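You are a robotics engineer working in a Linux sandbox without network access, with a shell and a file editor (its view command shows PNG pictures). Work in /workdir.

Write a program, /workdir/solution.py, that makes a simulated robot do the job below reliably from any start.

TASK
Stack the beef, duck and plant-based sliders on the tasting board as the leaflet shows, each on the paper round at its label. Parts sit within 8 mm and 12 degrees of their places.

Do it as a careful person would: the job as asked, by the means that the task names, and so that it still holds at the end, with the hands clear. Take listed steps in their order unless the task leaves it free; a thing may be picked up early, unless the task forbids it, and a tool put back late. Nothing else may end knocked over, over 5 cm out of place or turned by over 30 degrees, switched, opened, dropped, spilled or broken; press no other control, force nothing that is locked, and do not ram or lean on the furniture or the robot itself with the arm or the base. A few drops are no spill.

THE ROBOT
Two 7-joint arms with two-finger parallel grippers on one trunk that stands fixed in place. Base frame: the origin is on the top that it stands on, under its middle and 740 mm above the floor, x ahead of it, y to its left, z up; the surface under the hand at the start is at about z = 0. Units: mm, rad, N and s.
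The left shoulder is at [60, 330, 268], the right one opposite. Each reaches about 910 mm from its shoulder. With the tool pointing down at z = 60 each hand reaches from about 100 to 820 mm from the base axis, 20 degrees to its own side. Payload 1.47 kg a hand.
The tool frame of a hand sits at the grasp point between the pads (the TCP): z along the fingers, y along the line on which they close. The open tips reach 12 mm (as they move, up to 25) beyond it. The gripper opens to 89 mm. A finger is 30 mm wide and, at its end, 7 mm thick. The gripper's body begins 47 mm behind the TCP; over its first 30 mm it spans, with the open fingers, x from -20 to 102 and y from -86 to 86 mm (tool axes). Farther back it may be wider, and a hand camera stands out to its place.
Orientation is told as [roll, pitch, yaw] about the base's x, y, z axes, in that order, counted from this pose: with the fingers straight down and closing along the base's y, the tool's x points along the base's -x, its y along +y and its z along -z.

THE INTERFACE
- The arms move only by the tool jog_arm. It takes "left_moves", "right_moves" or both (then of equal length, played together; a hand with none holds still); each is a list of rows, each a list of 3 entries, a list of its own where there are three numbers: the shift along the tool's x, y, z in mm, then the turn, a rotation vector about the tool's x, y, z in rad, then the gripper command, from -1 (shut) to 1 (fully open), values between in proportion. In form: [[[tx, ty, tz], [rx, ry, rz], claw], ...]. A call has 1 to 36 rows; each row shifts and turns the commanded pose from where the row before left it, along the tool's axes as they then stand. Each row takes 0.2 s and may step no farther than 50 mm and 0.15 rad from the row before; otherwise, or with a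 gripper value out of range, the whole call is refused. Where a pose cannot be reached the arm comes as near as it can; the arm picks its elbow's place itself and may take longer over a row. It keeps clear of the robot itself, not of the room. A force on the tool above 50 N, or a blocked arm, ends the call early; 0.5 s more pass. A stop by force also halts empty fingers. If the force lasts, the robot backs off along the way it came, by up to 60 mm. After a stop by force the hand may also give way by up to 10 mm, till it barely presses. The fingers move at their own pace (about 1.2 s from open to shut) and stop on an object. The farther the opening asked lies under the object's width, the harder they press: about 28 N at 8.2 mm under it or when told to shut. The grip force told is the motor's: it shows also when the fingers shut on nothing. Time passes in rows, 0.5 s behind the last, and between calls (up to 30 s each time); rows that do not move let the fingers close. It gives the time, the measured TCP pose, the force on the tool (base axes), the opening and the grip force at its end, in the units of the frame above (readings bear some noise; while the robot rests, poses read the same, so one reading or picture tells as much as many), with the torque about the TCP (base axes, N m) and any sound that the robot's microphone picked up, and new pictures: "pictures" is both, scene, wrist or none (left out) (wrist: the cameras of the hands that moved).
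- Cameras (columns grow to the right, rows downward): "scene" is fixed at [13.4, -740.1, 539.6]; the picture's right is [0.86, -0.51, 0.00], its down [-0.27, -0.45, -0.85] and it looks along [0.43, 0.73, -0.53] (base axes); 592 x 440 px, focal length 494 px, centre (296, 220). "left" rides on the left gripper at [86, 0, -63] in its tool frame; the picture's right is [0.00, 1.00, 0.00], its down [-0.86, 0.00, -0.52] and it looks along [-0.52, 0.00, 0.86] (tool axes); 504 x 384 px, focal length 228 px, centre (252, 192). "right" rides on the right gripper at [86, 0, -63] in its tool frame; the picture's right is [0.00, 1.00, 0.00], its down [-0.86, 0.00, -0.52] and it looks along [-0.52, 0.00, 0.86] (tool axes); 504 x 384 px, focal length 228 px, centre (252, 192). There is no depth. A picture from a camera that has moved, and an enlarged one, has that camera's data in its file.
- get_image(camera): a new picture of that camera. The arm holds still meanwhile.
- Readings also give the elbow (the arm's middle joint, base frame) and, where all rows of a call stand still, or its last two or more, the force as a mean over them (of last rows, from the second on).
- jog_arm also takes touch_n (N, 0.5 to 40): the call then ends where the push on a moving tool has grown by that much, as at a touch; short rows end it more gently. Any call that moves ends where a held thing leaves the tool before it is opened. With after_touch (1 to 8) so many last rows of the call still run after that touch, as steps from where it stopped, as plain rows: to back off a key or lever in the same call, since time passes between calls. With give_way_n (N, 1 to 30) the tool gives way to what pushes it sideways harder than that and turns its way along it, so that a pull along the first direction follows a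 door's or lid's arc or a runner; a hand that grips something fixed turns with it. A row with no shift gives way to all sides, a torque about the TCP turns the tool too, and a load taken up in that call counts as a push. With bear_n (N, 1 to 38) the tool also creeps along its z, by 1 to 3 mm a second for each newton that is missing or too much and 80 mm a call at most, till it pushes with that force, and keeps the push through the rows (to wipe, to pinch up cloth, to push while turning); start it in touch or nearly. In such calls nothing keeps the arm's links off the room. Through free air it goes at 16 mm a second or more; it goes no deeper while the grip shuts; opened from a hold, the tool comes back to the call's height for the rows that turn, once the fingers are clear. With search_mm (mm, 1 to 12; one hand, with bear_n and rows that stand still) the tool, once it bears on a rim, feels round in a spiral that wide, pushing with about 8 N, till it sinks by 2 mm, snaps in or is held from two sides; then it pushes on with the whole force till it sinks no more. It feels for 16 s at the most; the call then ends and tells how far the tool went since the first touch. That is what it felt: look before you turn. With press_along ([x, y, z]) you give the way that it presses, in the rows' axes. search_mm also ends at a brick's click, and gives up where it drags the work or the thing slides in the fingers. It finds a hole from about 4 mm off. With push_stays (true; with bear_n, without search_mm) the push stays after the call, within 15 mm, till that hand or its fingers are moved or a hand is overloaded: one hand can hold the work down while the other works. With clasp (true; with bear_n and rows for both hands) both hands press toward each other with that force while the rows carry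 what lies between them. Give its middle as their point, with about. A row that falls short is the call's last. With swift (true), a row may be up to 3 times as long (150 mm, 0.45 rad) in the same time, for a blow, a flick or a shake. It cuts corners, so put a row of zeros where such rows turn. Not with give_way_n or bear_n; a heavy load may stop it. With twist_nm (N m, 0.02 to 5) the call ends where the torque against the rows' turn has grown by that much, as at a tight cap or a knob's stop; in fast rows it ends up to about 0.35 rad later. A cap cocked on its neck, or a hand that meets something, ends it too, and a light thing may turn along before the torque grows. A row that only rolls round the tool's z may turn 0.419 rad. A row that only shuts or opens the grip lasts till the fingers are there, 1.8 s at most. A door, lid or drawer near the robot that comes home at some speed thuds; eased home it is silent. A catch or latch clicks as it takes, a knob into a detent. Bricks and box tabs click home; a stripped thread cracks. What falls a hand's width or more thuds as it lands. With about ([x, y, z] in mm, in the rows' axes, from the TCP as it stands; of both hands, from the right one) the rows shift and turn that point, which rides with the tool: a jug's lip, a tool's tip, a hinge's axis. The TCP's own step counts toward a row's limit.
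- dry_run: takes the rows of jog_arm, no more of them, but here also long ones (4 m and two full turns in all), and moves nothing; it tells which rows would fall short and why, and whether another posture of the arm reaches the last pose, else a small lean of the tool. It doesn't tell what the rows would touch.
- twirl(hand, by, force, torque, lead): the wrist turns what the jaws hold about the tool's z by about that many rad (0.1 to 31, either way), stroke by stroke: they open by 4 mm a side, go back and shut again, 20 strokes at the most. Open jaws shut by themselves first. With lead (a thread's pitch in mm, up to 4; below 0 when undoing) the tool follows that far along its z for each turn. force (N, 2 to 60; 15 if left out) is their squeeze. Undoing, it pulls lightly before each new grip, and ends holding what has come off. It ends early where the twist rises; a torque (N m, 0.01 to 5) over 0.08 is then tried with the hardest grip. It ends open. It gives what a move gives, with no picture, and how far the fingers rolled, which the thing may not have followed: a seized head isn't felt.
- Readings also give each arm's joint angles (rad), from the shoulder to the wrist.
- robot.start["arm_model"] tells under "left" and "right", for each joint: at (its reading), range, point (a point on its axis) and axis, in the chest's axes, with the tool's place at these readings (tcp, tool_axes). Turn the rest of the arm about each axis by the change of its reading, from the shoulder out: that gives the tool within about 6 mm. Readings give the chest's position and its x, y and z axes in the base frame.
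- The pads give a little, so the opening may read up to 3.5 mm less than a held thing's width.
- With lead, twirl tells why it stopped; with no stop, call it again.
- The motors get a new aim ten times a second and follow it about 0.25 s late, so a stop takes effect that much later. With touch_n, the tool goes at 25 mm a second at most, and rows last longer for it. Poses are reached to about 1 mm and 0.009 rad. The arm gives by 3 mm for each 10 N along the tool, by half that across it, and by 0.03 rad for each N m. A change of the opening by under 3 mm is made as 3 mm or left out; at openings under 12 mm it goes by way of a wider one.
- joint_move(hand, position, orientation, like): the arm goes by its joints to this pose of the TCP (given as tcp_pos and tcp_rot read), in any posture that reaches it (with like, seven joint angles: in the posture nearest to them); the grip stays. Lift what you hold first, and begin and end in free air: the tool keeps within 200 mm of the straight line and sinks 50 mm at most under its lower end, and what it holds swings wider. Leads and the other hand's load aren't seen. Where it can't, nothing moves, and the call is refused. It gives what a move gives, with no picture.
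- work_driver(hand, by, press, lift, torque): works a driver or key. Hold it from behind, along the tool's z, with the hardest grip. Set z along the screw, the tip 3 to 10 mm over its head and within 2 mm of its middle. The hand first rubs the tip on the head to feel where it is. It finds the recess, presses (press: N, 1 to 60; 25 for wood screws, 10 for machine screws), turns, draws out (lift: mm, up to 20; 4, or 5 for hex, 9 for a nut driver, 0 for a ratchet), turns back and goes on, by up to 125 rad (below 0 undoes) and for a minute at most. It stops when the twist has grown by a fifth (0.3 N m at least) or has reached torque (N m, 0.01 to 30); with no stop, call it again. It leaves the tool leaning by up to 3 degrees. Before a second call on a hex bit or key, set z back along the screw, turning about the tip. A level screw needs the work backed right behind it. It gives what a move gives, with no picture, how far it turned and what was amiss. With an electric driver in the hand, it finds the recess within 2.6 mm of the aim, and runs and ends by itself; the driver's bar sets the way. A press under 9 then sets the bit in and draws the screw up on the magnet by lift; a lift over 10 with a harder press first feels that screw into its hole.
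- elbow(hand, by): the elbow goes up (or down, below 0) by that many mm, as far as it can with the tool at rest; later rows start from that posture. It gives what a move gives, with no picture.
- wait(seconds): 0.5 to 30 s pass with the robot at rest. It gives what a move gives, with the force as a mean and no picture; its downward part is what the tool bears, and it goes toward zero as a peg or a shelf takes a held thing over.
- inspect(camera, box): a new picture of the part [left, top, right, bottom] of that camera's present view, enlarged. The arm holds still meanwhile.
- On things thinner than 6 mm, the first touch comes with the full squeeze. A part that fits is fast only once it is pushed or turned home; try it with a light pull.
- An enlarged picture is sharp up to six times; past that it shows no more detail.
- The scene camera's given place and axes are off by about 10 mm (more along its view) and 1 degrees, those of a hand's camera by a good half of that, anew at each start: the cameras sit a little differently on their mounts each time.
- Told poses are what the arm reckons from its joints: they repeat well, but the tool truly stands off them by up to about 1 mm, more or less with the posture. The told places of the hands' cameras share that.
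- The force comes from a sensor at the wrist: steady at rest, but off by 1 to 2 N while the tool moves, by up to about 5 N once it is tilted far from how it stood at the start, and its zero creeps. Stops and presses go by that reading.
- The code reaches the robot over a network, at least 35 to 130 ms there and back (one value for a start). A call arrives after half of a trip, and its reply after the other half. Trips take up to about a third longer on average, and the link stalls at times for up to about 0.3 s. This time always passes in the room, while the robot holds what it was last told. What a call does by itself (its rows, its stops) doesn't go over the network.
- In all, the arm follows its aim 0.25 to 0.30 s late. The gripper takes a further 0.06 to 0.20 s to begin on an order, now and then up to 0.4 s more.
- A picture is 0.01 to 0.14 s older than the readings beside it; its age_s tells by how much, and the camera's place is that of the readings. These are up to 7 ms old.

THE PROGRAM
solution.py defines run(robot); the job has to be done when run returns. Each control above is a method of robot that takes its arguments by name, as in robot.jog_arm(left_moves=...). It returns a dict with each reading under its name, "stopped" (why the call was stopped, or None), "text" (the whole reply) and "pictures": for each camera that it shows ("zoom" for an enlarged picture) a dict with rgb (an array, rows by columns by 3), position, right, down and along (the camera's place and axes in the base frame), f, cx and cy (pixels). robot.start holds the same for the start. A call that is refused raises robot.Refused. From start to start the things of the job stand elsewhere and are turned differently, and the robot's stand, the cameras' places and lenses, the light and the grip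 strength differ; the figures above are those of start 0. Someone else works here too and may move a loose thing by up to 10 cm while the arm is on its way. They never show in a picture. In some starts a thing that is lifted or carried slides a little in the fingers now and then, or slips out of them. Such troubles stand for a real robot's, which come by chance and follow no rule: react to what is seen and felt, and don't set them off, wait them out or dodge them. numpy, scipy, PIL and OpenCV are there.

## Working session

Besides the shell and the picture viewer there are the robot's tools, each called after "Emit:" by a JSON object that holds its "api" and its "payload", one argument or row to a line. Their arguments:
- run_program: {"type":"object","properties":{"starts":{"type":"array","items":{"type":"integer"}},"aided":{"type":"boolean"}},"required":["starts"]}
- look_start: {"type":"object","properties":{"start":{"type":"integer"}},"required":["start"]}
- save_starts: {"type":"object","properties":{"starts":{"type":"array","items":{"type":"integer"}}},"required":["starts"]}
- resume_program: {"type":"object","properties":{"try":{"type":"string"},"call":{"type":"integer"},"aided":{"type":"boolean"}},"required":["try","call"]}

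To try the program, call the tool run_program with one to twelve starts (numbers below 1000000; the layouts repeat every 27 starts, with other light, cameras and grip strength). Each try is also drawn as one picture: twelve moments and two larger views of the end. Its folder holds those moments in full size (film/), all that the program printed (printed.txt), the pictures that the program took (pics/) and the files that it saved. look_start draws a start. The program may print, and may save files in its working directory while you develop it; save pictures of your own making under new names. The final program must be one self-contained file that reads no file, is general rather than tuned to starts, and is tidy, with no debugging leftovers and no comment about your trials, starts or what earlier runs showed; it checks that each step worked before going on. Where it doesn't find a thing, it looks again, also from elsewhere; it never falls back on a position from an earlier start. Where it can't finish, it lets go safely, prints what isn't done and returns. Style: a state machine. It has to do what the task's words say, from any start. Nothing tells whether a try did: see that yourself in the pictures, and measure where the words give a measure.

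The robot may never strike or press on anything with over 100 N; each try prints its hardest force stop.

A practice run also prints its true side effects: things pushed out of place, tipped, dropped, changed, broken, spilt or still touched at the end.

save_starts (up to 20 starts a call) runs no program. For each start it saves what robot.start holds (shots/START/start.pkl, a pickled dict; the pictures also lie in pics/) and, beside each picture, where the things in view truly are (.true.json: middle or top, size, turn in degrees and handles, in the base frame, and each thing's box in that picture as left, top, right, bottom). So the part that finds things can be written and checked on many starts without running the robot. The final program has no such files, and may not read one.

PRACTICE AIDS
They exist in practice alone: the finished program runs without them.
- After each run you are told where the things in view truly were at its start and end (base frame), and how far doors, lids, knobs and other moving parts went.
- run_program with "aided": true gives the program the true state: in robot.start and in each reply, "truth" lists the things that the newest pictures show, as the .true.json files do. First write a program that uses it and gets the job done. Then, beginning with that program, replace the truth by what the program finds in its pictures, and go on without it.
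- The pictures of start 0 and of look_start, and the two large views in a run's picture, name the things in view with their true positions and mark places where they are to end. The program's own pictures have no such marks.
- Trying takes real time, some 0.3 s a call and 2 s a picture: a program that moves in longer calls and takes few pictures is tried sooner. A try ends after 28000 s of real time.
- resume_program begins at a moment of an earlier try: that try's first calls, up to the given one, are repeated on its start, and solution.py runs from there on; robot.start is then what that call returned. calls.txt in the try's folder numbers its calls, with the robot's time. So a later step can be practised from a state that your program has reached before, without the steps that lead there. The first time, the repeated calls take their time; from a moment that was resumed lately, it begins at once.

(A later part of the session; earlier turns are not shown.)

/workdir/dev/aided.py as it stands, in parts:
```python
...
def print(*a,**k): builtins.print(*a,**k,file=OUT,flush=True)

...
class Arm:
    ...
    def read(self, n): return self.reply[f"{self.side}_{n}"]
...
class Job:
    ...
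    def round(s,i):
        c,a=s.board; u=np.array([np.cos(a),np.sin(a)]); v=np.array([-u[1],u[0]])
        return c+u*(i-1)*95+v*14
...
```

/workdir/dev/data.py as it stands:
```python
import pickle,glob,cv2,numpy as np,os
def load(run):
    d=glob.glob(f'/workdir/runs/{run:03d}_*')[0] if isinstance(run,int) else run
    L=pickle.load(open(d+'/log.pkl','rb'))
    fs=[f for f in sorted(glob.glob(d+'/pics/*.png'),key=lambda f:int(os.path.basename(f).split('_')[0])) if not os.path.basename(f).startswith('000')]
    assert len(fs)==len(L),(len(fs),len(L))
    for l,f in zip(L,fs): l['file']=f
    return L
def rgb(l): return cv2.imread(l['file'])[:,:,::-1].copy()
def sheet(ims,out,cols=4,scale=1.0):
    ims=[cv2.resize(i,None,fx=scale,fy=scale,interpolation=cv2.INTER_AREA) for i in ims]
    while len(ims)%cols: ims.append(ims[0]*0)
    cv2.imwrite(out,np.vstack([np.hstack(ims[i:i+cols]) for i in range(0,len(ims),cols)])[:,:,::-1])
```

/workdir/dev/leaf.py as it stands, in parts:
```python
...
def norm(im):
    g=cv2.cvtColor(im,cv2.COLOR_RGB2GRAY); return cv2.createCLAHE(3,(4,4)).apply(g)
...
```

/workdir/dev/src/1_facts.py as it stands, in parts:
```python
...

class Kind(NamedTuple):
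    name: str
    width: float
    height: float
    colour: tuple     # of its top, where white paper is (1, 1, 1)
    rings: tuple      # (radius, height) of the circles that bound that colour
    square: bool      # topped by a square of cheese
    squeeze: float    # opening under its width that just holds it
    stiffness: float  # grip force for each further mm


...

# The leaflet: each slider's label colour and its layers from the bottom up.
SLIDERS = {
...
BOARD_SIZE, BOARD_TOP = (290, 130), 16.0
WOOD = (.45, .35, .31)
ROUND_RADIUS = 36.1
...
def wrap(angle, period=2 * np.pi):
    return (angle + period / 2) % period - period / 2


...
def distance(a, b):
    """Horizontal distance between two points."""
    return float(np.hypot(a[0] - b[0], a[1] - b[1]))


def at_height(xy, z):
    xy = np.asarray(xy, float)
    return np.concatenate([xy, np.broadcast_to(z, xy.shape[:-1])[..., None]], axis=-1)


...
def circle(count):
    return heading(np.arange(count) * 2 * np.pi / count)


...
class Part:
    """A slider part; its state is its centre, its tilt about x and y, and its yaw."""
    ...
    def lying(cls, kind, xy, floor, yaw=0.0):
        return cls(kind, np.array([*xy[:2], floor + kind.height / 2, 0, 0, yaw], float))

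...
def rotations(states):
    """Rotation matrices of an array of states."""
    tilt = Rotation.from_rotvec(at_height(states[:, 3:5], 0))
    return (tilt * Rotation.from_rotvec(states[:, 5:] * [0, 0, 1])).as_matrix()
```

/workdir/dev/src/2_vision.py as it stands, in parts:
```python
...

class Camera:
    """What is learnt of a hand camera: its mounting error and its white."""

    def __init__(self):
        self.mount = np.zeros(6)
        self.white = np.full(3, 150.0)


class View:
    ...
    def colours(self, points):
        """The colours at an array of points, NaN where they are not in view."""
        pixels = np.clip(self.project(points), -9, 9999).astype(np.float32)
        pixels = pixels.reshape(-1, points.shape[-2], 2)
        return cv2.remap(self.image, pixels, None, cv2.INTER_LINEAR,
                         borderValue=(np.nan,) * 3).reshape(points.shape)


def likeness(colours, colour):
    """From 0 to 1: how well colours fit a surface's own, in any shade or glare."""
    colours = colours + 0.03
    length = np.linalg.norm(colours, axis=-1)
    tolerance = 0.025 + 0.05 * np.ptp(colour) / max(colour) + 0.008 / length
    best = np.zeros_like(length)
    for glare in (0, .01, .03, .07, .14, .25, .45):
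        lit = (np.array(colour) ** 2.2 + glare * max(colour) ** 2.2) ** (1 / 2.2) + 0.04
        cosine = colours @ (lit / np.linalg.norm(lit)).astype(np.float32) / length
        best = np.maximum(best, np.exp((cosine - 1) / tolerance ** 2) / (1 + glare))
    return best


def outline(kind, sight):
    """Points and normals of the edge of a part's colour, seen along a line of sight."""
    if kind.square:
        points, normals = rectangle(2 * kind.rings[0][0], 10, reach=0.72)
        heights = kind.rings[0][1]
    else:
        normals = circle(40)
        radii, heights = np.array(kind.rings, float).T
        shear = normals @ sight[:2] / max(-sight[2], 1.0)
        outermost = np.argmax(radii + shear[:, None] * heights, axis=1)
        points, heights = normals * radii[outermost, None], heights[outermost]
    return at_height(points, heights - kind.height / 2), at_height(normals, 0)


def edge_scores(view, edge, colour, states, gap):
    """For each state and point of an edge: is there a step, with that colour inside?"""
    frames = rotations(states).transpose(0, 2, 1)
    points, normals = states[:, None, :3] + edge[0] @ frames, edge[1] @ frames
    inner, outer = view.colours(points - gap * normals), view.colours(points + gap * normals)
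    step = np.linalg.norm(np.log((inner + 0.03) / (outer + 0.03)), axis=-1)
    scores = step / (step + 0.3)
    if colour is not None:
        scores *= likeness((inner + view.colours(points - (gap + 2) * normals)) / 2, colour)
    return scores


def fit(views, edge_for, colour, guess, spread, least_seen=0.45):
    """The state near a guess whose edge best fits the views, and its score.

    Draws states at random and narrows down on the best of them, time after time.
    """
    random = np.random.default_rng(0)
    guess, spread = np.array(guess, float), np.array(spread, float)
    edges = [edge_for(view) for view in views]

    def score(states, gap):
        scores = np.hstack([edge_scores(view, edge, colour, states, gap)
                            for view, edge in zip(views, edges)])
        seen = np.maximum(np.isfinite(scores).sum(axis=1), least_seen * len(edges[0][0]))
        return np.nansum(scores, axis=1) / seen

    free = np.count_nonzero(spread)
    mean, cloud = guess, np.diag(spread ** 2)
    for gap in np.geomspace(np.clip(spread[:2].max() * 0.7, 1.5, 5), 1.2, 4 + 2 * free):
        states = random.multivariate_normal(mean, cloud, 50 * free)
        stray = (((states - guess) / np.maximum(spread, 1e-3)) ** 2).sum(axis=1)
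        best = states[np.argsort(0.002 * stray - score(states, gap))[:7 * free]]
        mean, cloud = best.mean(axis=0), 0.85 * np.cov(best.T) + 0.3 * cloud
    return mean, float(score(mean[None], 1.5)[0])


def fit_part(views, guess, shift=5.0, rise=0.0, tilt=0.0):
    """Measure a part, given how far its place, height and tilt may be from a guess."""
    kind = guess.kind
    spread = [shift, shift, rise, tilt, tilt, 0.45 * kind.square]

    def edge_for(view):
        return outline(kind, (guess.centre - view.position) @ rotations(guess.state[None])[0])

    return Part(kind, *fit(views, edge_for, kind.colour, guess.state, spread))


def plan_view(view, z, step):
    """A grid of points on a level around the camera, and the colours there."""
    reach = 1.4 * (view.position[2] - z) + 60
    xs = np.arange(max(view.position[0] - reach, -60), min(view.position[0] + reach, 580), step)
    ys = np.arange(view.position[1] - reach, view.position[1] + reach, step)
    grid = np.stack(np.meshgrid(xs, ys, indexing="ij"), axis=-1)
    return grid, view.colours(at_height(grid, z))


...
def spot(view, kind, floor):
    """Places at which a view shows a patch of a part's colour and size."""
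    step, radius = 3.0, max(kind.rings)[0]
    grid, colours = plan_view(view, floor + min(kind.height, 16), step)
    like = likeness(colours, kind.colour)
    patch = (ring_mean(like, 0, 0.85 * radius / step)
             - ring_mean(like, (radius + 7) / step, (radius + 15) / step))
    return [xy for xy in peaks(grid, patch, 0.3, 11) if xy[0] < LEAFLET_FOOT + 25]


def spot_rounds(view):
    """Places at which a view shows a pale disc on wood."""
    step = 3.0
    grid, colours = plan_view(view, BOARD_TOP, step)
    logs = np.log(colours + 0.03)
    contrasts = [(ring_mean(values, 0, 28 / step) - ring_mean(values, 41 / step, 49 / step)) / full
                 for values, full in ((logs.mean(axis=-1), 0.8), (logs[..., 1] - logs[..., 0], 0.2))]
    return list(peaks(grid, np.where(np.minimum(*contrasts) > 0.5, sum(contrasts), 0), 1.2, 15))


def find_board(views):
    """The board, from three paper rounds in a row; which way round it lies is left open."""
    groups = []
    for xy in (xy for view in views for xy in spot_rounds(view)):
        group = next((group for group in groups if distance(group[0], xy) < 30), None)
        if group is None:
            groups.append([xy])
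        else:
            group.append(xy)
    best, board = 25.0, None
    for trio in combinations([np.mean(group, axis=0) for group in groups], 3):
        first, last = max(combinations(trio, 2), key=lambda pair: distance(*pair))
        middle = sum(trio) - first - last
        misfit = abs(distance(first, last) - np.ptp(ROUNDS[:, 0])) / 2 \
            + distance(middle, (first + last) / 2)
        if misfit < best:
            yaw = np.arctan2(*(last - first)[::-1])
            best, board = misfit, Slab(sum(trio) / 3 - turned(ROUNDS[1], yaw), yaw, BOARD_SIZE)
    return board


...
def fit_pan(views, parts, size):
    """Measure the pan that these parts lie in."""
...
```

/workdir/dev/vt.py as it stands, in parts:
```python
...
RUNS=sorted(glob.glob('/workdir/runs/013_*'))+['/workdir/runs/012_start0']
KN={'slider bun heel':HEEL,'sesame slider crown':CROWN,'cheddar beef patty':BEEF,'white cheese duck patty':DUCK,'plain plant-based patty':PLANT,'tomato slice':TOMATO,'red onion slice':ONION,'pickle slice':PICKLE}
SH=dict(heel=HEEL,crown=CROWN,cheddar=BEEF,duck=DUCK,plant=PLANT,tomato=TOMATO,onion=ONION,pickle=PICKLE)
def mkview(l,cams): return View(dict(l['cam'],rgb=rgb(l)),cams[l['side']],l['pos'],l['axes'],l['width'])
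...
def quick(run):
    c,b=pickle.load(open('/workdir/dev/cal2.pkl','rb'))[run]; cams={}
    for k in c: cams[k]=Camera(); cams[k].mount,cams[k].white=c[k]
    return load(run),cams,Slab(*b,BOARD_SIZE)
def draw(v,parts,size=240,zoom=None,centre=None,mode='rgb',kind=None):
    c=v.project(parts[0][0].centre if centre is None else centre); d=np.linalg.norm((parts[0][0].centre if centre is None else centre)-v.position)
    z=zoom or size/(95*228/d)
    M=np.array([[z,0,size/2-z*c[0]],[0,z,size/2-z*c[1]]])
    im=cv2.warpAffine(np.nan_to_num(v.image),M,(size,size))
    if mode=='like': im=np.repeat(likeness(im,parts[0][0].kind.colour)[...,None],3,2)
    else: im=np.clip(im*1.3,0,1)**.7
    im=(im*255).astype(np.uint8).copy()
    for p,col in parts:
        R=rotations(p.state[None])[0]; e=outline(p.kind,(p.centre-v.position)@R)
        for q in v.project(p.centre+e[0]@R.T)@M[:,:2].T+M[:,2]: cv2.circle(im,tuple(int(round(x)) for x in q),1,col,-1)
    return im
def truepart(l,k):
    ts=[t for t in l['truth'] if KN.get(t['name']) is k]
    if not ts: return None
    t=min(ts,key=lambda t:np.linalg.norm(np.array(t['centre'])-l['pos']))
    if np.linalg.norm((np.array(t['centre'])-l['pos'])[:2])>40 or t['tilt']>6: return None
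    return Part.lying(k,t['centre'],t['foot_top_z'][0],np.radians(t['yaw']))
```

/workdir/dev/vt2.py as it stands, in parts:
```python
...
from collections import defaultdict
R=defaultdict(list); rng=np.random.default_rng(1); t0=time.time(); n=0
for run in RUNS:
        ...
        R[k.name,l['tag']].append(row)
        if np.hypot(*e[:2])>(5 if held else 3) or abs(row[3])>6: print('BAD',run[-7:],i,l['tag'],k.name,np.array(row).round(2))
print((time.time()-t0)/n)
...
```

View /workdir/view/a.png

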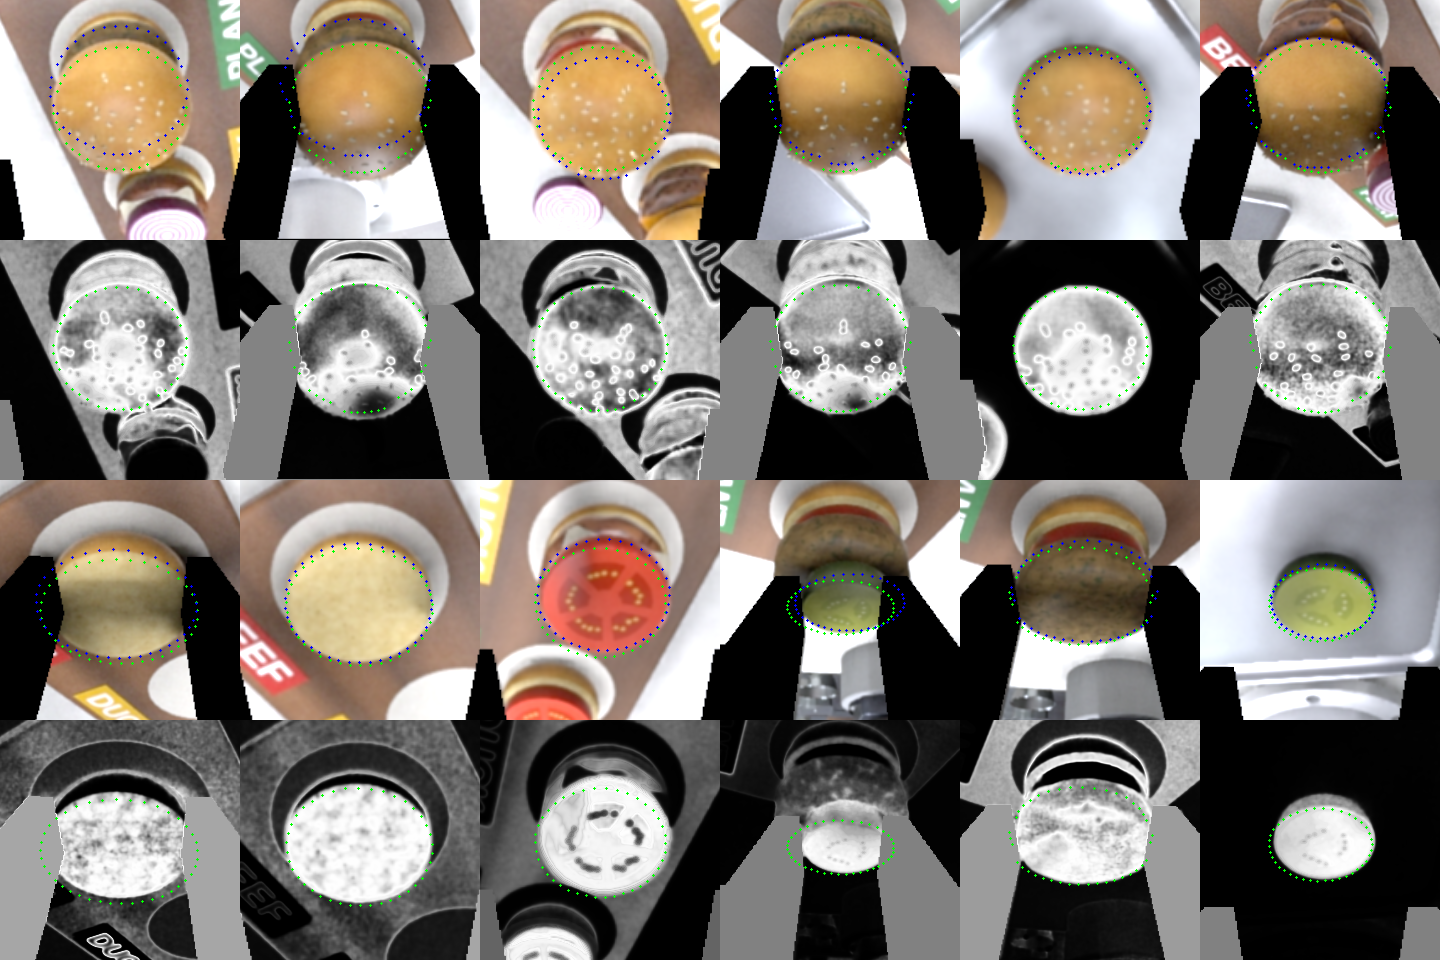

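```bash
cd /workdir/dev; cat > /tmp/a.py <<'E'
import sys; sys.path.insert(0,'/workdir/dev')
from vt import *
from collections import defaultdict
C=defaultdict(list); Pf=defaultdict(list)
off=np.arange(-6,6.01,.5)
for run in RUNS:
    L,cams,b=quick(run)
    for l in L:
        if l['tag'] not in('pre','placed'): continue
        k=SH[l['kind']]; t=truepart(l,k)
        if t is None or l['tag']=='pre' and t.bottom>6: continue
        v=mkview(l,cams); R=rotations(t.state[None])[0]; p,n=outline(k,(t.centre-v.position)@R); p=t.centre+p@R.T; n=n@R.T
        c=v.colours(p[:,None]+n[:,None]*off[:,None]); C[k.name].append(c[:,4:8].mean(1))
        g=np.linalg.norm(np.log(c[:,2:]+.03)-np.log(c[:,:-2]+.03),axis=-1)
        d=(v.position-t.centre)[:2]; d=n[:,:2]@d/np.linalg.norm(d)
        Pf[k.name].append([np.nanmean(g[m],0) for m in (d>.7,abs(d)<.4,d<-.7) if m.any()] if ((d>.7).any() and (abs(d)<.4).any()) else np.full((3,23),np.nan))
np.set_printoptions(precision=2)
print(' '*24,' '.join('%4.1f'%x for x in off[1:-1][2:-2]))
for k in C:
    X=np.vstack(C[k]); X=X[np.isfinite(X).all(1)]; f=-np.diff(np.log(X+.03),axis=1); s=np.linalg.norm(f,axis=1); o=np.argsort(-s)
    print(k,[ (X[o[int(len(o)*a):int(len(o)*(a+.08))]]/X[o[int(len(o)*a):int(len(o)*(a+.08))]].max(1,keepdims=True)).mean(0) for a in(.04,.25,.5,.75,.9)],'max',np.median(X.max(1)).round(2))
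    for nm,r in zip(('near','side','far'),np.nanmean(Pf[k],0)): print('   %-21s'%nm,' '.join('%4d'%(x*100) for x in r[2:-2]))
E
python3 /tmp/a.py 2>/dev/null | sed 's/array//g'
```

```text
                         -4.5 -4.0 -3.5 -3.0 -2.5 -2.0 -1.5 -1.0 -0.5  0.0  0.5  1.0  1.5  2.0  2.5  3.0  3.5  4.0  4.5
bun heel [([1.  , 0.88, 0.56], dtype=float32), ([1.  , 0.89, 0.58], dtype=float32), ([1.  , 0.89, 0.6 ], dtype=float32), ([1.  , 0.89, 0.62], dtype=float32), ([1.  , 0.92, 0.71], dtype=float32)] max 0.65
   near                     3    3    3    3    4    5    7    9   14   22   34   45   53   53   48   42   39   39   38
   side                     3    3    3    4    7   10   16   22   26   26   23   19   15   12   11   11   11   11   11
   far                      5    7   11   17   23   28   28   24   18   12    8    7    6    6    6    6    6    6    7
cheddar beef patty [([1.  , 0.61, 0.07], dtype=float32), ([1.  , 0.61, 0.1 ], dtype=float32), ([1.  , 0.62, 0.15], dtype=float32), ([1.  , 0.63, 0.21], dtype=float32), ([1.  , 0.66, 0.33], dtype=float32)] max 0.64
   near                     7    7    8   11   17   24   29   36   45   49   45   34   24   18   16   18   21   25   30
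   side                     5    5    5    7   10   16   24   33   42   48   48   42   34   30   26   24   24   24   26
   far                      4    4    6    9   13   18   21   23   27   32   36   37   35   33   33   32   30   27   21
duck patty [([1.  , 0.98, 0.88], dtype=float32), ([1.  , 0.98, 0.89], dtype=float32), ([1.  , 0.98, 0.9 ], dtype=float32), ([1.  , 0.99, 0.91], dtype=float32), ([1.  , 0.99, 0.92], dtype=float32)] max 0.69
   near                     1    1    1    2    2    5   14   30   46   54   50   42   32   25   21   22   27   31   33
   side                     1    1    1    1    2    4   12   26   46   65   70   58   40   29   24   24   24   24   23
   far                      1    1    1    2    2    5   10   18   31   43   51   51   40   27   17   13   10    7    5
tomato slice [([1.  , 0.24, 0.15], dtype=float32), ([1.  , 0.26, 0.18], dtype=float32), ([1.  , 0.28, 0.2 ], dtype=float32), ([1.  , 0.3 , 0.24], dtype=float32), ([1.  , 0.37, 0.33], dtype=float32)] max 0.6
   near                     4    4    4    6   15   28   37   40   40   40   43   47   54   62   67   64   54   41   29
   side                     4    4    6   10   16   27   41   51   53   46   33   21   14   10    9    8    7    7    7
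   far                      5    6    9   14   20   26   32   36   36   34   27   20   14   11    8    7    6    5    5
plant-based patty [([1.  , 0.79, 0.44], dtype=float32), ([1.  , 0.8 , 0.48], dtype=float32), ([1.  , 0.81, 0.52], dtype=float32), ([1.  , 0.82, 0.56], dtype=float32), ([1.  , 0.85, 0.63], dtype=float32)] max 0.34
   near                    17   19   21   23   24   25   26   28   29   27   29   37   51   66   67   56   40   30   25
   side                     7    7    7    7    8    9   11   13   17   24   28   29   27   23   19   16   12   10    8
   far                      7    6    7    7    9   10   14   19   27   35   38   36   29   21   14    9    6    5    5
pickle slice [([0.94, 1.  , 0.38], dtype=float32), ([0.94, 1.  , 0.41], dtype=float32), ([0.94, 1.  , 0.44], dtype=float32), ([0.94, 1.  , 0.5 ], dtype=float32), ([0.93, 1.  , 0.58], dtype=float32)] max 0.48
   near                     2    2    3    6   12   25   46   69   80   75   61   47   40   43   49   56   56   49   38
   side                     2    3    4    7   12   19   26   32   36   35   30   24   18   15   13   12   11   10    9
   far                      2    4    6    9   14   18   22   24   24   21   17   12    8    6    5    4    4    4    4
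onion slice [([0.95, 0.82, 1.  ], dtype=float32), ([0.94, 0.84, 1.  ], dtype=float32), ([0.94, 0.85, 1.  ], dtype=float32), ([0.93, 0.86, 1.  ], dtype=float32), ([0.93, 0.87, 1.  ], dtype=float32)] max 0.64
   near                    41   41   27   26   42   65   84   90   85   71   54   45   43   46   52   61   63   55   42
   side                    39   38   39   32   31   45   67   73   59   44   41   32   20   13   10    8    7    6    6
   far                     29   25   19   28   30   28   33   43   43   30   19   17   12    7    4    4    3    4    4
bun crown [([1.  , 0.67, 0.26], dtype=float32), ([1.  , 0.68, 0.3 ], dtype=float32), ([1.  , 0.69, 0.32], dtype=float32), ([1.  , 0.71, 0.38], dtype=float32), ([1.  , 0.75, 0.49], dtype=float32)] max 0.53
   near                     7    7    8    9   10   11   12   14   16   20   26   38   52   58   52   40   30   24   22
   side                     8    8    7    8    8    9   11   15   20   27   34   39   38   33   25   17   12    9    8
   far                      8    8    7    8    8    8    8    9   10   11   14   18   23   28   31   30   26   21   16
```

```bash
cd /workdir/dev; python3 - <<'E'
import re
p='src/1_facts.py'; s=open(p).read()
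a=s.index('class Kind'); b=s.index('# The leaflet: each')
s=s[:a]+'''class Surface(NamedTuple):
    colour: tuple     # where white paper is (1, 1, 1)
    gloss: float      # how much white glare may lie on it


class Kind(NamedTuple):
    name: str
    width: float
    height: float
    squeeze: float    # opening under its width that just holds it
    stiffness: float  # grip force for each further mm
    top: Surface
    rings: tuple      # (radius, height) of the circles that bound the top's colour
    square: bool = False    # topped by a square of cheese, whose half side is that radius


HEEL = Kind("bun heel", 56, 16, 6.0, 0.7, Surface((.65, .575, .38), .04), ((27.1, 13.7),))
CROWN = Kind("bun crown", 56, 28, 3.0, 1.8, Surface((.55, .37, .15), .14),
             ((27.5, 1.5), (28.4, 7), (27.5, 13), (24.5, 19), (17.5, 25), (8, 28)))
BEEF = Kind("cheddar beef patty", 56, 11, 1.1, 3.2, Surface((.64, .39, .045), .45),
            ((21.6, 10.8),), square=True)
DUCK = Kind("duck patty", 54, 13, 2.5, 1.8, Surface((.69, .676, .615), .25),
            ((21.9, 12.7),), square=True)
PLANT = Kind("plant-based patty", 55, 14, 3.0, 1.4, Surface((.35, .278, .165), .08),
             ((26.3, 1), (27.2, 7), (25.6, 12.5)))
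TOMATO = Kind("tomato slice", 50, 10, 5.0, 0.5, Surface((.60, .145, .09), .45),
              ((24.4, 6), (24.5, 10)))
ONION = Kind("onion slice", 46, 9, 2.2, 2.0, Surface((.60, .53, .64), .45), ((21.4, 9),))
PICKLE = Kind("pickle slice", 40, 9, 4.5, 0.8, Surface((.45, .48, .18), .45), ((19.3, 9),))

'''+s[b:]
s=s.replace("WOOD = (.45, .35, .31)","WOOD = Surface((.45, .34, .29), .14)")
open(p,'w').write(s)
p='src/2_vision.py'; s=open(p).read()
a=s.index('def likeness'); b=s.index('def outline')
s=s[:a]+'''def likeness(colours, surface):
    """From 0 to 1: how well colours fit a surface's own, in any shade or glare."""
    own = np.array(surface.colour, np.float32)
    colours = colours + 0.03
    length = np.linalg.norm(colours, axis=-1)
    tolerance = 0.022 + 0.04 * np.ptp(own) / own.max() + 0.008 / length
    best = np.zeros_like(length)
    for share in (0, .03, .1, .25, .55, 1):
        glare = share * surface.gloss
        lit = (own ** 2.2 + glare * own.max() ** 2.2) ** (1 / 2.2) + 0.03
        cosine = colours @ (lit / np.linalg.norm(lit)) / length
        best = np.maximum(best, np.exp((cosine - 1) / tolerance ** 2) / (1 + glare))
    return best


'''+s[b:]
s=s.replace("edge, colour, states","edge, surface, states").replace("if colour is not None:","if surface:").replace("/ 2, colour)","/ 2, surface)").replace("edge_for, colour, guess","edge_for, surface, guess").replace("likeness(colours, kind.colour)","likeness(colours, kind.top)")
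s=s.replace("with that colour inside","with that surface inside")
a=s.index('def fit_part'); b=s.index('def plan_view')
s=s[:a]+'''def fit_part(views, guess, shift=5.0, rise=0.0, tilt=0.0):
    """Measure a part, given how far its place, height and tilt may be from a guess."""
    kind = guess.kind
    spread = [shift, shift, rise, tilt, tilt, 0.2 * kind.square]

    def edge_for(view):
        return outline(kind, (guess.centre - view.position) @ rotations(guess.state[None])[0])

    fits = [fit(views, edge_for, kind.top, guess.state + [0, 0, 0, 0, 0, turn], spread)
            for turn in ((0, -0.52, 0.52) if kind.square else (0,))]
    return Part(kind, *max(fits, key=lambda result: result[1]))


'''+s[b:]
s=s.replace("1.5, 5), 1.2, 4 + 2 * free)","1.5, 5), 0.9, 4 + 2 * free)")
open(p,'w').write(s)
E
sed -i 's/kind.colour))/kind.top))/; s/kind.colour)\[/kind.top)[/' vt.py
sed -i "s/print('BAD',run\[-7:\],i,l\['tag'\],k.name,np.array(row).round(2))/B.append('%s:%d %s %s %s'%(run[-7:],i,l['tag'],k.name[:8],np.array(row).round(1)))/; s/^R=defaultdict(list);/B=[]; R=defaultdict(list);/; s/else 3) or/else 3.5) or/" vt2.py; echo "print(len(B),*B[:22],sep='\n')" >> vt2.py; python3 vt2.py pre placed down
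```

```text
0.02608990040651598
bun crown            down     33 mean [0.56 0.16 0.   0.  ] sd [0.86 0.99 0.   0.  ] score [0.43 0.49 0.53]
bun crown            placed   33 mean [0.68 0.05 0.   0.  ] sd [0.7  0.79 0.   0.  ] score [0.55 0.57 0.61]
bun crown            pre      34 mean [ 0.16 -0.17  0.    0.  ] sd [0.6  0.47 0.   0.  ] score [0.62 0.65 0.69]
bun heel             down     33 mean [-0.58  0.09  0.    0.  ] sd [1.18 0.66 0.   0.  ] score [0.54 0.58 0.65]
bun heel             placed   33 mean [-0.11 -0.14  0.    0.  ] sd [0.64 0.58 0.   0.  ] score [0.62 0.66 0.69]
bun heel             pre      33 mean [ 0.23 -0.19  0.    0.  ] sd [0.64 0.47 0.   0.  ] score [0.62 0.64 0.66]
cheddar beef patty   down     21 mean [ 0.04 -0.25  0.   -0.05] sd [0.88 0.89 0.   0.87] score [0.65 0.67 0.72]
cheddar beef patty   placed   21 mean [-0.1  -0.18  0.    0.15] sd [0.85 0.84 0.   0.61] score [0.68 0.69 0.71]
cheddar beef patty   pre      32 mean [-0.2  -0.25  0.    0.43] sd [1.11 0.67 0.   0.57] score [0.68 0.69 0.72]
duck patty           down     11 mean [-0.04 -0.18  0.    0.03] sd [0.65 1.76 0.   1.29] score [0.64 0.65 0.69]
duck patty           placed   11 mean [-0.09 -0.25  0.    0.06] sd [0.75 0.78 0.   0.35] score [0.79 0.79 0.8 ]
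duck patty           pre      11 mean [-0.13 -0.14  0.    0.03] sd [0.4  0.62 0.   0.33] score [0.64 0.7  0.78]
onion slice          down     10 mean [-0.51 -0.05  0.    0.  ] sd [0.78 0.99 0.   0.  ] score [0.7  0.71 0.72]
onion slice          placed   10 mean [ 0.05 -0.15  0.    0.  ] sd [0.81 0.79 0.   0.  ] score [0.71 0.73 0.79]
onion slice          pre      18 mean [-0.11  0.01  0.    0.  ] sd [0.58 0.58 0.   0.  ] score [0.66 0.71 0.76]
pickle slice         down     20 mean [ 0.92 -0.44  0.    0.  ] sd [1.07 1.95 0.   0.  ] score [0.41 0.49 0.6 ]
pickle slice         placed   20 mean [ 0.3  -0.12  0.    0.  ] sd [0.82 0.84 0.   0.  ] score [0.58 0.61 0.66]
pickle slice         pre      36 mean [0.4  0.17 0.   0.  ] sd [0.61 0.93 0.   0.  ] score [0.56 0.57 0.7 ]
plant-based patty    down     11 mean [0.51 0.42 0.   0.  ] sd [1.18 1.13 0.   0.  ] score [0.43 0.5  0.59]
plant-based patty    placed   11 mean [0.56 0.35 0.   0.  ] sd [0.9  0.86 0.   0.  ] score [0.49 0.57 0.64]
plant-based patty    pre      12 mean [-0.03  0.13  0.    0.  ] sd [0.65 0.57 0.   0.  ] score [0.59 0.6  0.66]
tomato slice         down     19 mean [1.91 0.16 0.   0.  ] sd [0.97 1.37 0.   0.  ] score [0.58 0.61 0.69]
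tomato slice         placed   19 mean [1.3  0.01 0.   0.  ] sd [0.61 0.82 0.   0.  ] score [0.64 0.66 0.7 ]
tomato slice         pre      39 mean [ 0.86 -0.04  0.    0.  ] sd [0.76 0.66 0.   0.  ] score [0.69 0.75 0.77]
5
start14:82 down pickle s [ 0.4 -5.8  0.   0.   0.5]
start25:42 pre cheddar  [-5.6  1.8  0.  -0.   0.7]
start25:60 down tomato s [ 3.7  0.4  0.  -0.   0.7]
_start9:70 down pickle s [ 1.8 -3.3  0.  -0.   0.6]
_start0:88 down bun crow [3.  2.9 0.  0.  0.4]
```

```bash
cd /workdir/dev; python3 - <<'E'
p='src/2_vision.py'; s=open(p).read()
a=s.index('def spot_rounds')
s=s[:a]+'''def gather(points, apart):
    """The middles of the clusters that points form."""
    groups = []
    for point in points:
        group = next((group for group in groups if distance(group[0], point) < apart), None)
        if group is None:
            groups.append([point])
        else:
            group.append(point)
    return [np.mean(group, axis=0) for group in groups]


def best_views(views, point, count):
    """The views that show the surroundings of a point whole, the nearest first."""
    around = point + at_height(25 * circle(12), 0)
    whole = [view for view in views if np.isfinite(view.colours(around)).mean() > 0.8]
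    return sorted(whole, key=lambda view: np.linalg.norm(view.position - point))[:count]


def find_parts(views, kinds):
    """Those of the listed parts that the views show lying in the pans."""
    places = gather([xy for view in views for kind in dict.fromkeys(kinds)
                     for xy in spot(view, kind, PAN_FLOOR)], 22)
    table = []
    for xy in places:
        near = best_views(views, at_height(xy, PAN_RIM), 3)
        if near:
            fits = {kind: fit_part(near, Part.lying(kind, xy, PAN_FLOOR), shift=3)
                    for kind in dict.fromkeys(kinds)}
            table.append([fits[kind] for kind in kinds])
    merits = [[max(part.score - SEEN, 0) for part in row] for row in table]
    chosen = zip(*linear_sum_assignment(np.reshape(merits, (-1, len(kinds))), maximize=True))
    return [table[row][column] for row, column in chosen if merits[row][column]]


'''+s[a:]
a=s.index('    groups = []\n    for xy in (xy for view'); b=s.index('    best, board = 25.0')
s=s[:a]+s[b:]
s=s.replace("combinations([np.mean(group, axis=0) for group in groups], 3)","combinations(gather([xy for view in views for xy in spot_rounds(view)], 30), 3)")
s=s.replace("class Camera:","SEEN = 0.36    # the score from which a fit counts as the thing itself\n\n\nclass Camera:")
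open(p,'w').write(s)
E
cat > vt3.py <<'E'
from vt import *
from collections import defaultdict
M=defaultdict(list)
for run in RUNS:
    L,cams,b=quick(run); V=[mkview(l,cams) for l in L[:12]]; t0=time.time()
    P=find_parts(V,ALL_PARTS); dt=time.time()-t0
    T={(t['name'],tuple(t['centre'][:2])):t for l in L[:12] for t in l['truth']}
    err=[min([distance(p.centre,t['centre']) for t in T.values() if KN.get(t['name']) is p.kind]+[999]) for p in P]
    pans=[]
    for size,name,bun in((BUN_PAN,'shallow bun pan',1),(FILLING_PAN,'shallow filling pan',0)):
        Q=[p for p in P if (p.kind in BUNS)==bun]; pan,s=fit_pan(V,Q,size); t=[t for t in T.values() if t['name']==name]
        pans.append((str((pan.centre-t[0]['centre'][:2]).round(1)),round(float(np.degrees(wrap(pan.yaw-np.radians(t[0]['yaw']),np.pi/2))),1),round(s,2)) if t else round(s,2))
    print(run[-7:],len(P),'maxerr %.1f minscore %.2f %.1fs'%(max(err),min(p.score for p in P),dt),pans)
    for p in P:
        for k in dict.fromkeys(ALL_PARTS): M[p.kind.name,k.name].append(fit_part(best_views(V,p.centre,3),Part.lying(k,p.centre,4),3).score)
ks=[k.name for k in dict.fromkeys(ALL_PARTS)]
for a in ks: print('%-20s'%a,' '.join('%.2f-%.2f'%(min(M[a,b]),max(M[a,b])) for b in ks))
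E
python3 vt3.py
```

```text
start14 15 maxerr 3.2 minscore 0.39 16.5s [0.6, 0.66]
start16 13 maxerr 724.1 minscore 0.39 15.1s [0.23, 0.19]
_start2 15 maxerr 3.5 minscore 0.44 15.2s [0.67, 0.66]
start21 13 maxerr 585.8 minscore 0.37 13.8s [0.3, 0.23]
start25 15 maxerr 2.1 minscore 0.40 16.2s [0.62, 0.66]
start35 14 maxerr 1.4 minscore 0.41 18.1s [0.6, 0.72]
start39 14 maxerr 2.8 minscore 0.39 15.3s [('[-0.7 -1.6]', -0.3, 0.63), ('[-0.8 -0.7]', -0.2, 0.68)]
_start4 15 maxerr 5.7 minscore 0.42 18.6s [0.61, ('[ 0.  -1.9]', 0.0, 0.63)]
_start5 14 maxerr 2.4 minscore 0.49 17.7s [0.63, 0.68]
_start9 13 maxerr 792.6 minscore 0.38 17.6s [0.27, 0.37]
_start0 14 maxerr 4.3 minscore 0.44 14.7s [0.65, 0.66]
bun heel             0.36-0.70 0.13-0.26 0.07-0.09 0.08-0.37 0.02-0.12 0.01-0.06 0.00-0.03 0.28-0.43
cheddar beef patty   0.04-0.08 0.56-0.69 0.00-0.00 0.21-0.33 0.01-0.06 0.06-0.13 0.00-0.00 0.13-0.23
pickle slice         0.01-0.05 0.01-0.03 0.39-0.65 0.00-0.02 0.04-0.10 0.00-0.00 0.01-0.04 0.00-0.02
bun crown            0.04-0.11 0.24-0.35 0.00-0.00 0.33-0.63 0.00-0.04 0.01-0.04 0.00-0.00 0.23-0.42
duck patty           0.03-0.05 0.09-0.19 0.01-0.02 0.04-0.16 0.59-0.71 0.06-0.14 0.01-0.03 0.07-0.14
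tomato slice         0.00-0.00 0.01-0.05 0.00-0.00 0.00-0.02 0.00-0.01 0.49-0.65 0.00-0.02 0.00-0.02
onion slice          0.00-0.01 0.00-0.00 0.00-0.00 0.00-0.03 0.00-0.03 0.00-0.01 0.49-0.71 0.00-0.00
plant-based patty    0.07-0.48 0.22-0.30 0.00-0.07 0.10-0.38 0.02-0.09 0.03-0.06 0.00-0.00 0.39-0.61
```

```bash
cd /workdir/dev; cat > /tmp/a.py <<'E'
import sys; sys.path.insert(0,'/workdir/dev')
from vt import *
ims=[]
for run in [r for r in RUNS if r[-2:] in('16','21','t9','35','t0')]:
    L,cams,b=quick(run); V=[mkview(l,cams) for l in L[:12]]
    P=find_parts(V,ALL_PARTS)
    T={(t['name'],tuple(t['centre'][:2])):t for l in L[:14] for t in l['truth'] if t['name'] in KN}
    for p in P:
        if not any(distance(p.centre,t['centre'])<8 and KN[t['name']] is p.kind for t in T.values()):
            print(run[-7:],'FALSE',p.kind.name,p.centre,p.score); v=best_views(V,p.centre,3)[0]; ims.append(draw(v,[(p,(255,0,0))],200))
    for t in T.values():
        k=KN[t['name']]
        if not any(distance(p.centre,t['centre'])<8 and k is p.kind for p in P):
            g=Part.lying(k,t['centre'],4); bv=best_views(V,g.centre,9)
            print(run[-7:],'MISS',k.name,t['centre'],[(V.index(v),int(np.linalg.norm(v.position-g.centre)),round(fit_part([v],g,3).score,2),any(distance(x,g.centre)<15 for x in spot(v,k,4))) for v in bv])
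            for v in bv[:2]: ims.append(draw(v,[(g,(0,255,0))],200))
sheet(ims,'/workdir/view/a.png',cols=7)
E
python3 /tmp/a.py
```

```text
start16 FALSE plant-based patty [261.4 454.   11. ] 0.39236649369771504
start16 FALSE bun heel [ 223.1 -267.8   12. ] 0.4231821695963542
start16 MISS bun heel [176.0, 452.0, 12.0] [(0, 397, 0.41, True), (1, 555, 0.36, True), (2, 723, 0.31, False)]
start16 MISS bun crown [261.0, 455.0, 18.0] [(0, 374, 0.34, True), (1, 540, 0.27, True), (2, 712, 0.23, False)]
start16 MISS bun crown [263.0, 370.0, 18.0] [(0, 333, 0.35, True), (4, 454, 0.44, False), (1, 473, 0.31, True), (2, 636, 0.43, False)]
start16 MISS plant-based patty [222.0, -269.0, 11.0] [(6, 327, 0.58, True), (7, 414, 0.43, True), (10, 458, 0.33, False), (8, 561, 0.3, True)]
start21 FALSE plant-based patty [292.8 460.1  11. ] 0.4018209457397461
start21 FALSE bun heel [ 181.5 -102.    12. ] 0.4181377410888672
start21 MISS bun heel [259.0, 646.0, 12.0] [(0, 495, 0.35, True), (1, 691, 0.3, False), (2, 877, 0.27, False)]
start21 MISS bun crown [341.0, 622.0, 18.0] [(0, 472, 0.29, True), (5, 503, 0.37, False), (1, 667, 0.24, False), (2, 851, 0.23, False)]
start21 MISS plant-based patty [179.0, -103.0, 11.0] [(2, 332, 0.43, True), (7, 350, 0.51, True), (8, 446, 0.38, True)]
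start21 MISS bun crown [293.0, 459.0, 18.0] [(0, 357, 0.34, True), (4, 369, 0.5, False), (1, 524, 0.33, True), (2, 700, 0.31, False)]
start35 MISS bun crown [343.0, 641.0, 18.0] [(0, 497, 0.39, True), (1, 693, 0.32, False), (2, 878, 0.22, False)]
_start9 FALSE plant-based patty [265.5 496.2  11. ] 0.424511973063151
_start9 MISS bun heel [182.0, 480.0, 12.0] [(0, 414, 0.46, True), (1, 578, 0.32, True), (2, 749, 0.26, False)]
_start9 MISS bun crown [266.0, 495.0, 18.0] [(0, 403, 0.31, True), (5, 555, 0.32, False), (1, 576, 0.23, True), (2, 751, 0.2, False)]
_start9 MISS plant-based patty [193.0, -293.0, 11.0] [(6, 334, 0.51, True), (7, 430, 0.36, True), (10, 468, 0.35, False), (8, 581, 0.22, False)]
_start0 MISS pickle slice [253.0, -367.0, 9.0] [(7, 344, 0.55, True), (8, 494, 0.6, True)]
_start0 MISS bun crown [357.0, 446.0, 18.0] [(0, 315, 0.67, True), (1, 379, 0.45, True), (5, 492, 0.42, True), (2, 556, 0.34, True)]
```

View /workdir/view/a.png

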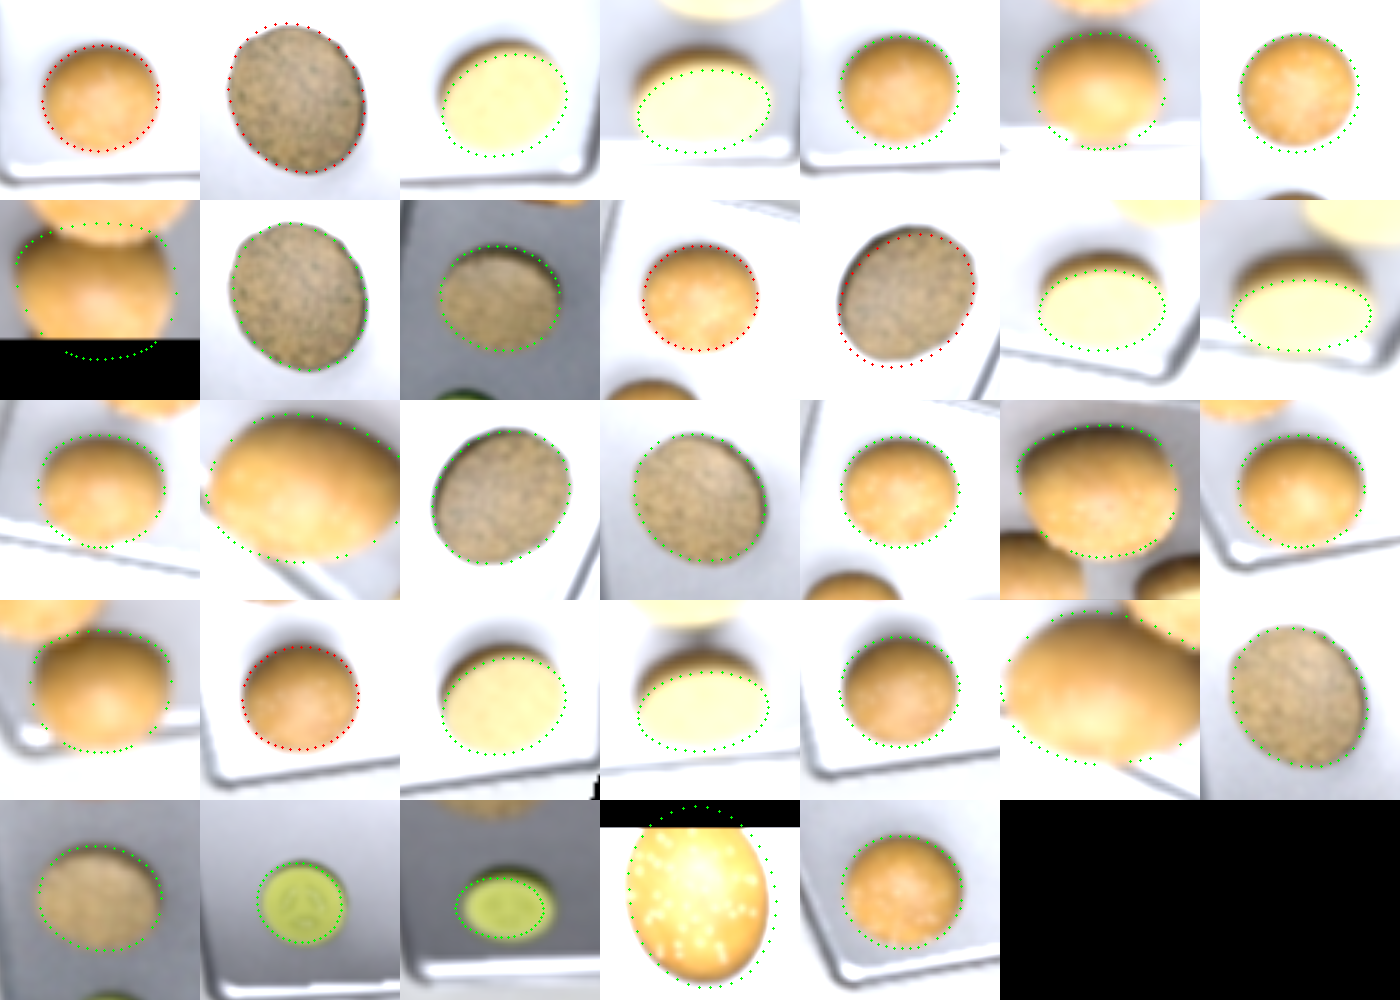

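```bash
cd /workdir/dev; python3 - <<'E'
p='src/2_vision.py'; s=open(p).read()
s=s.replace('''    inner, outer = view.colours''','''    gap = np.hypot(gap, 1.2 * np.linalg.norm(states[0, :3] - view.position) / view.picture["f"])
    inner, outer = view.colours''')
s=s.replace('''    return best


def outline''','''    return best * np.clip(3.2 - length / np.linalg.norm(own), 0, 1)


def outline''')
s=s.replace("return mean, float(score(mean[None], 1.5)[0])","return mean, float(score(mean[None], 1.3)[0])")
s=s.replace('''    return Part(kind, *max(fits, key=lambda result: result[1]))
''','''    state, edge_score = max(fits, key=lambda result: result[1])
    radius, height = max(kind.rings, key=lambda ring: ring[0] + ring[1] / 2)
    face = np.vstack([at_height(share * radius * circle(12), height - kind.height / 2)
                      for share in (.25, .5, .75)]) @ rotations(state[None])[0].T + state[:3]
    like = np.hstack([likeness(view.colours(face), kind.top) for view in views])
    face_score = np.nansum(like) / max(np.isfinite(like).sum(), len(face) / 2)
    return Part(kind, state, float(np.sqrt(edge_score * face_score)))
''')
a=s.index('def find_parts'); b=s.index('def spot_rounds')
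s=s[:a]+'''def find_parts(views, kinds):
    """Those of the listed parts that the views show lying in the pans."""
    fits = []
    for kind in dict.fromkeys(kinds):
        for xy in gather([xy for view in views for xy in spot(view, kind, PAN_FLOOR)], 20):
            near = best_views(views, at_height(xy, PAN_RIM), 2)
            if near:
                fits.append(fit_part(near, Part.lying(kind, xy, PAN_FLOOR), shift=4))
    parts, wanted = [], list(kinds)
    for part in sorted(fits, key=lambda part: -part.score):
        if part.score > SEEN and part.kind in wanted \\
                and all(distance(part.centre, other.centre) > 35 for other in parts):
            parts.append(part)
            wanted.remove(part.kind)
    return parts


'''+s[b:]
s=s.replace("SEEN = 0.36","SEEN = 0.45")
open(p,'w').write(s)
E
sed -i 's/best_views(V,p.centre,3)/best_views(V,p.centre,2)/' vt3.py; python3 vt3.py
```

```text
start14 14 maxerr 1.8 minscore 0.65 4.6s [0.66, 0.69]
start16 15 maxerr 4.0 minscore 0.67 4.3s [0.66, 0.71]
_start2 15 maxerr 4.1 minscore 0.70 3.9s [0.73, 0.71]
start21 15 maxerr 2.6 minscore 0.55 3.6s [0.64, 0.72]
start25 15 maxerr 2.7 minscore 0.68 3.7s [0.69, 0.73]
start35 15 maxerr 1.5 minscore 0.59 4.3s [0.67, 0.76]
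start39 15 maxerr 3.2 minscore 0.60 3.9s [('[-0.6 -1.8]', -0.1, 0.71), ('[-0.8 -0.7]', -0.2, 0.71)]
_start4 15 maxerr 6.5 minscore 0.76 4.6s [0.67, ('[ 0.1 -2.5]', 0.1, 0.73)]
_start5 15 maxerr 2.7 minscore 0.51 4.3s [0.69, 0.71]
_start9 15 maxerr 3.1 minscore 0.66 4.6s [0.71, 0.68]
_start0 15 maxerr 4.0 minscore 0.68 4.1s [0.7, 0.71]
bun heel             0.69-0.85 0.19-0.36 0.08-0.20 0.06-0.23 0.00-0.09 0.01-0.03 0.00-0.00 0.00-0.31
cheddar beef patty   0.00-0.09 0.73-0.84 0.00-0.00 0.17-0.53 0.00-0.04 0.02-0.13 0.00-0.00 0.00-0.16
pickle slice         0.03-0.09 0.02-0.03 0.62-0.85 0.00-0.01 0.00-0.08 0.00-0.00 0.00-0.04 0.00-0.03
bun crown            0.04-0.09 0.51-0.60 0.00-0.01 0.67-0.81 0.00-0.00 0.02-0.05 0.00-0.00 0.12-0.40
duck patty           0.01-0.03 0.03-0.14 0.00-0.04 0.00-0.02 0.71-0.89 0.01-0.08 0.02-0.07 0.00-0.02
tomato slice         0.00-0.00 0.00-0.10 0.00-0.00 0.00-0.02 0.00-0.01 0.51-0.79 0.00-0.05 0.00-0.00
onion slice          0.00-0.00 0.00-0.00 0.00-0.00 0.00-0.00 0.00-0.01 0.00-0.00 0.55-0.87 0.00-0.00
plant-based patty    0.56-0.67 0.37-0.41 0.10-0.14 0.17-0.44 0.01-0.06 0.07-0.09 0.00-0.00 0.63-0.79
```

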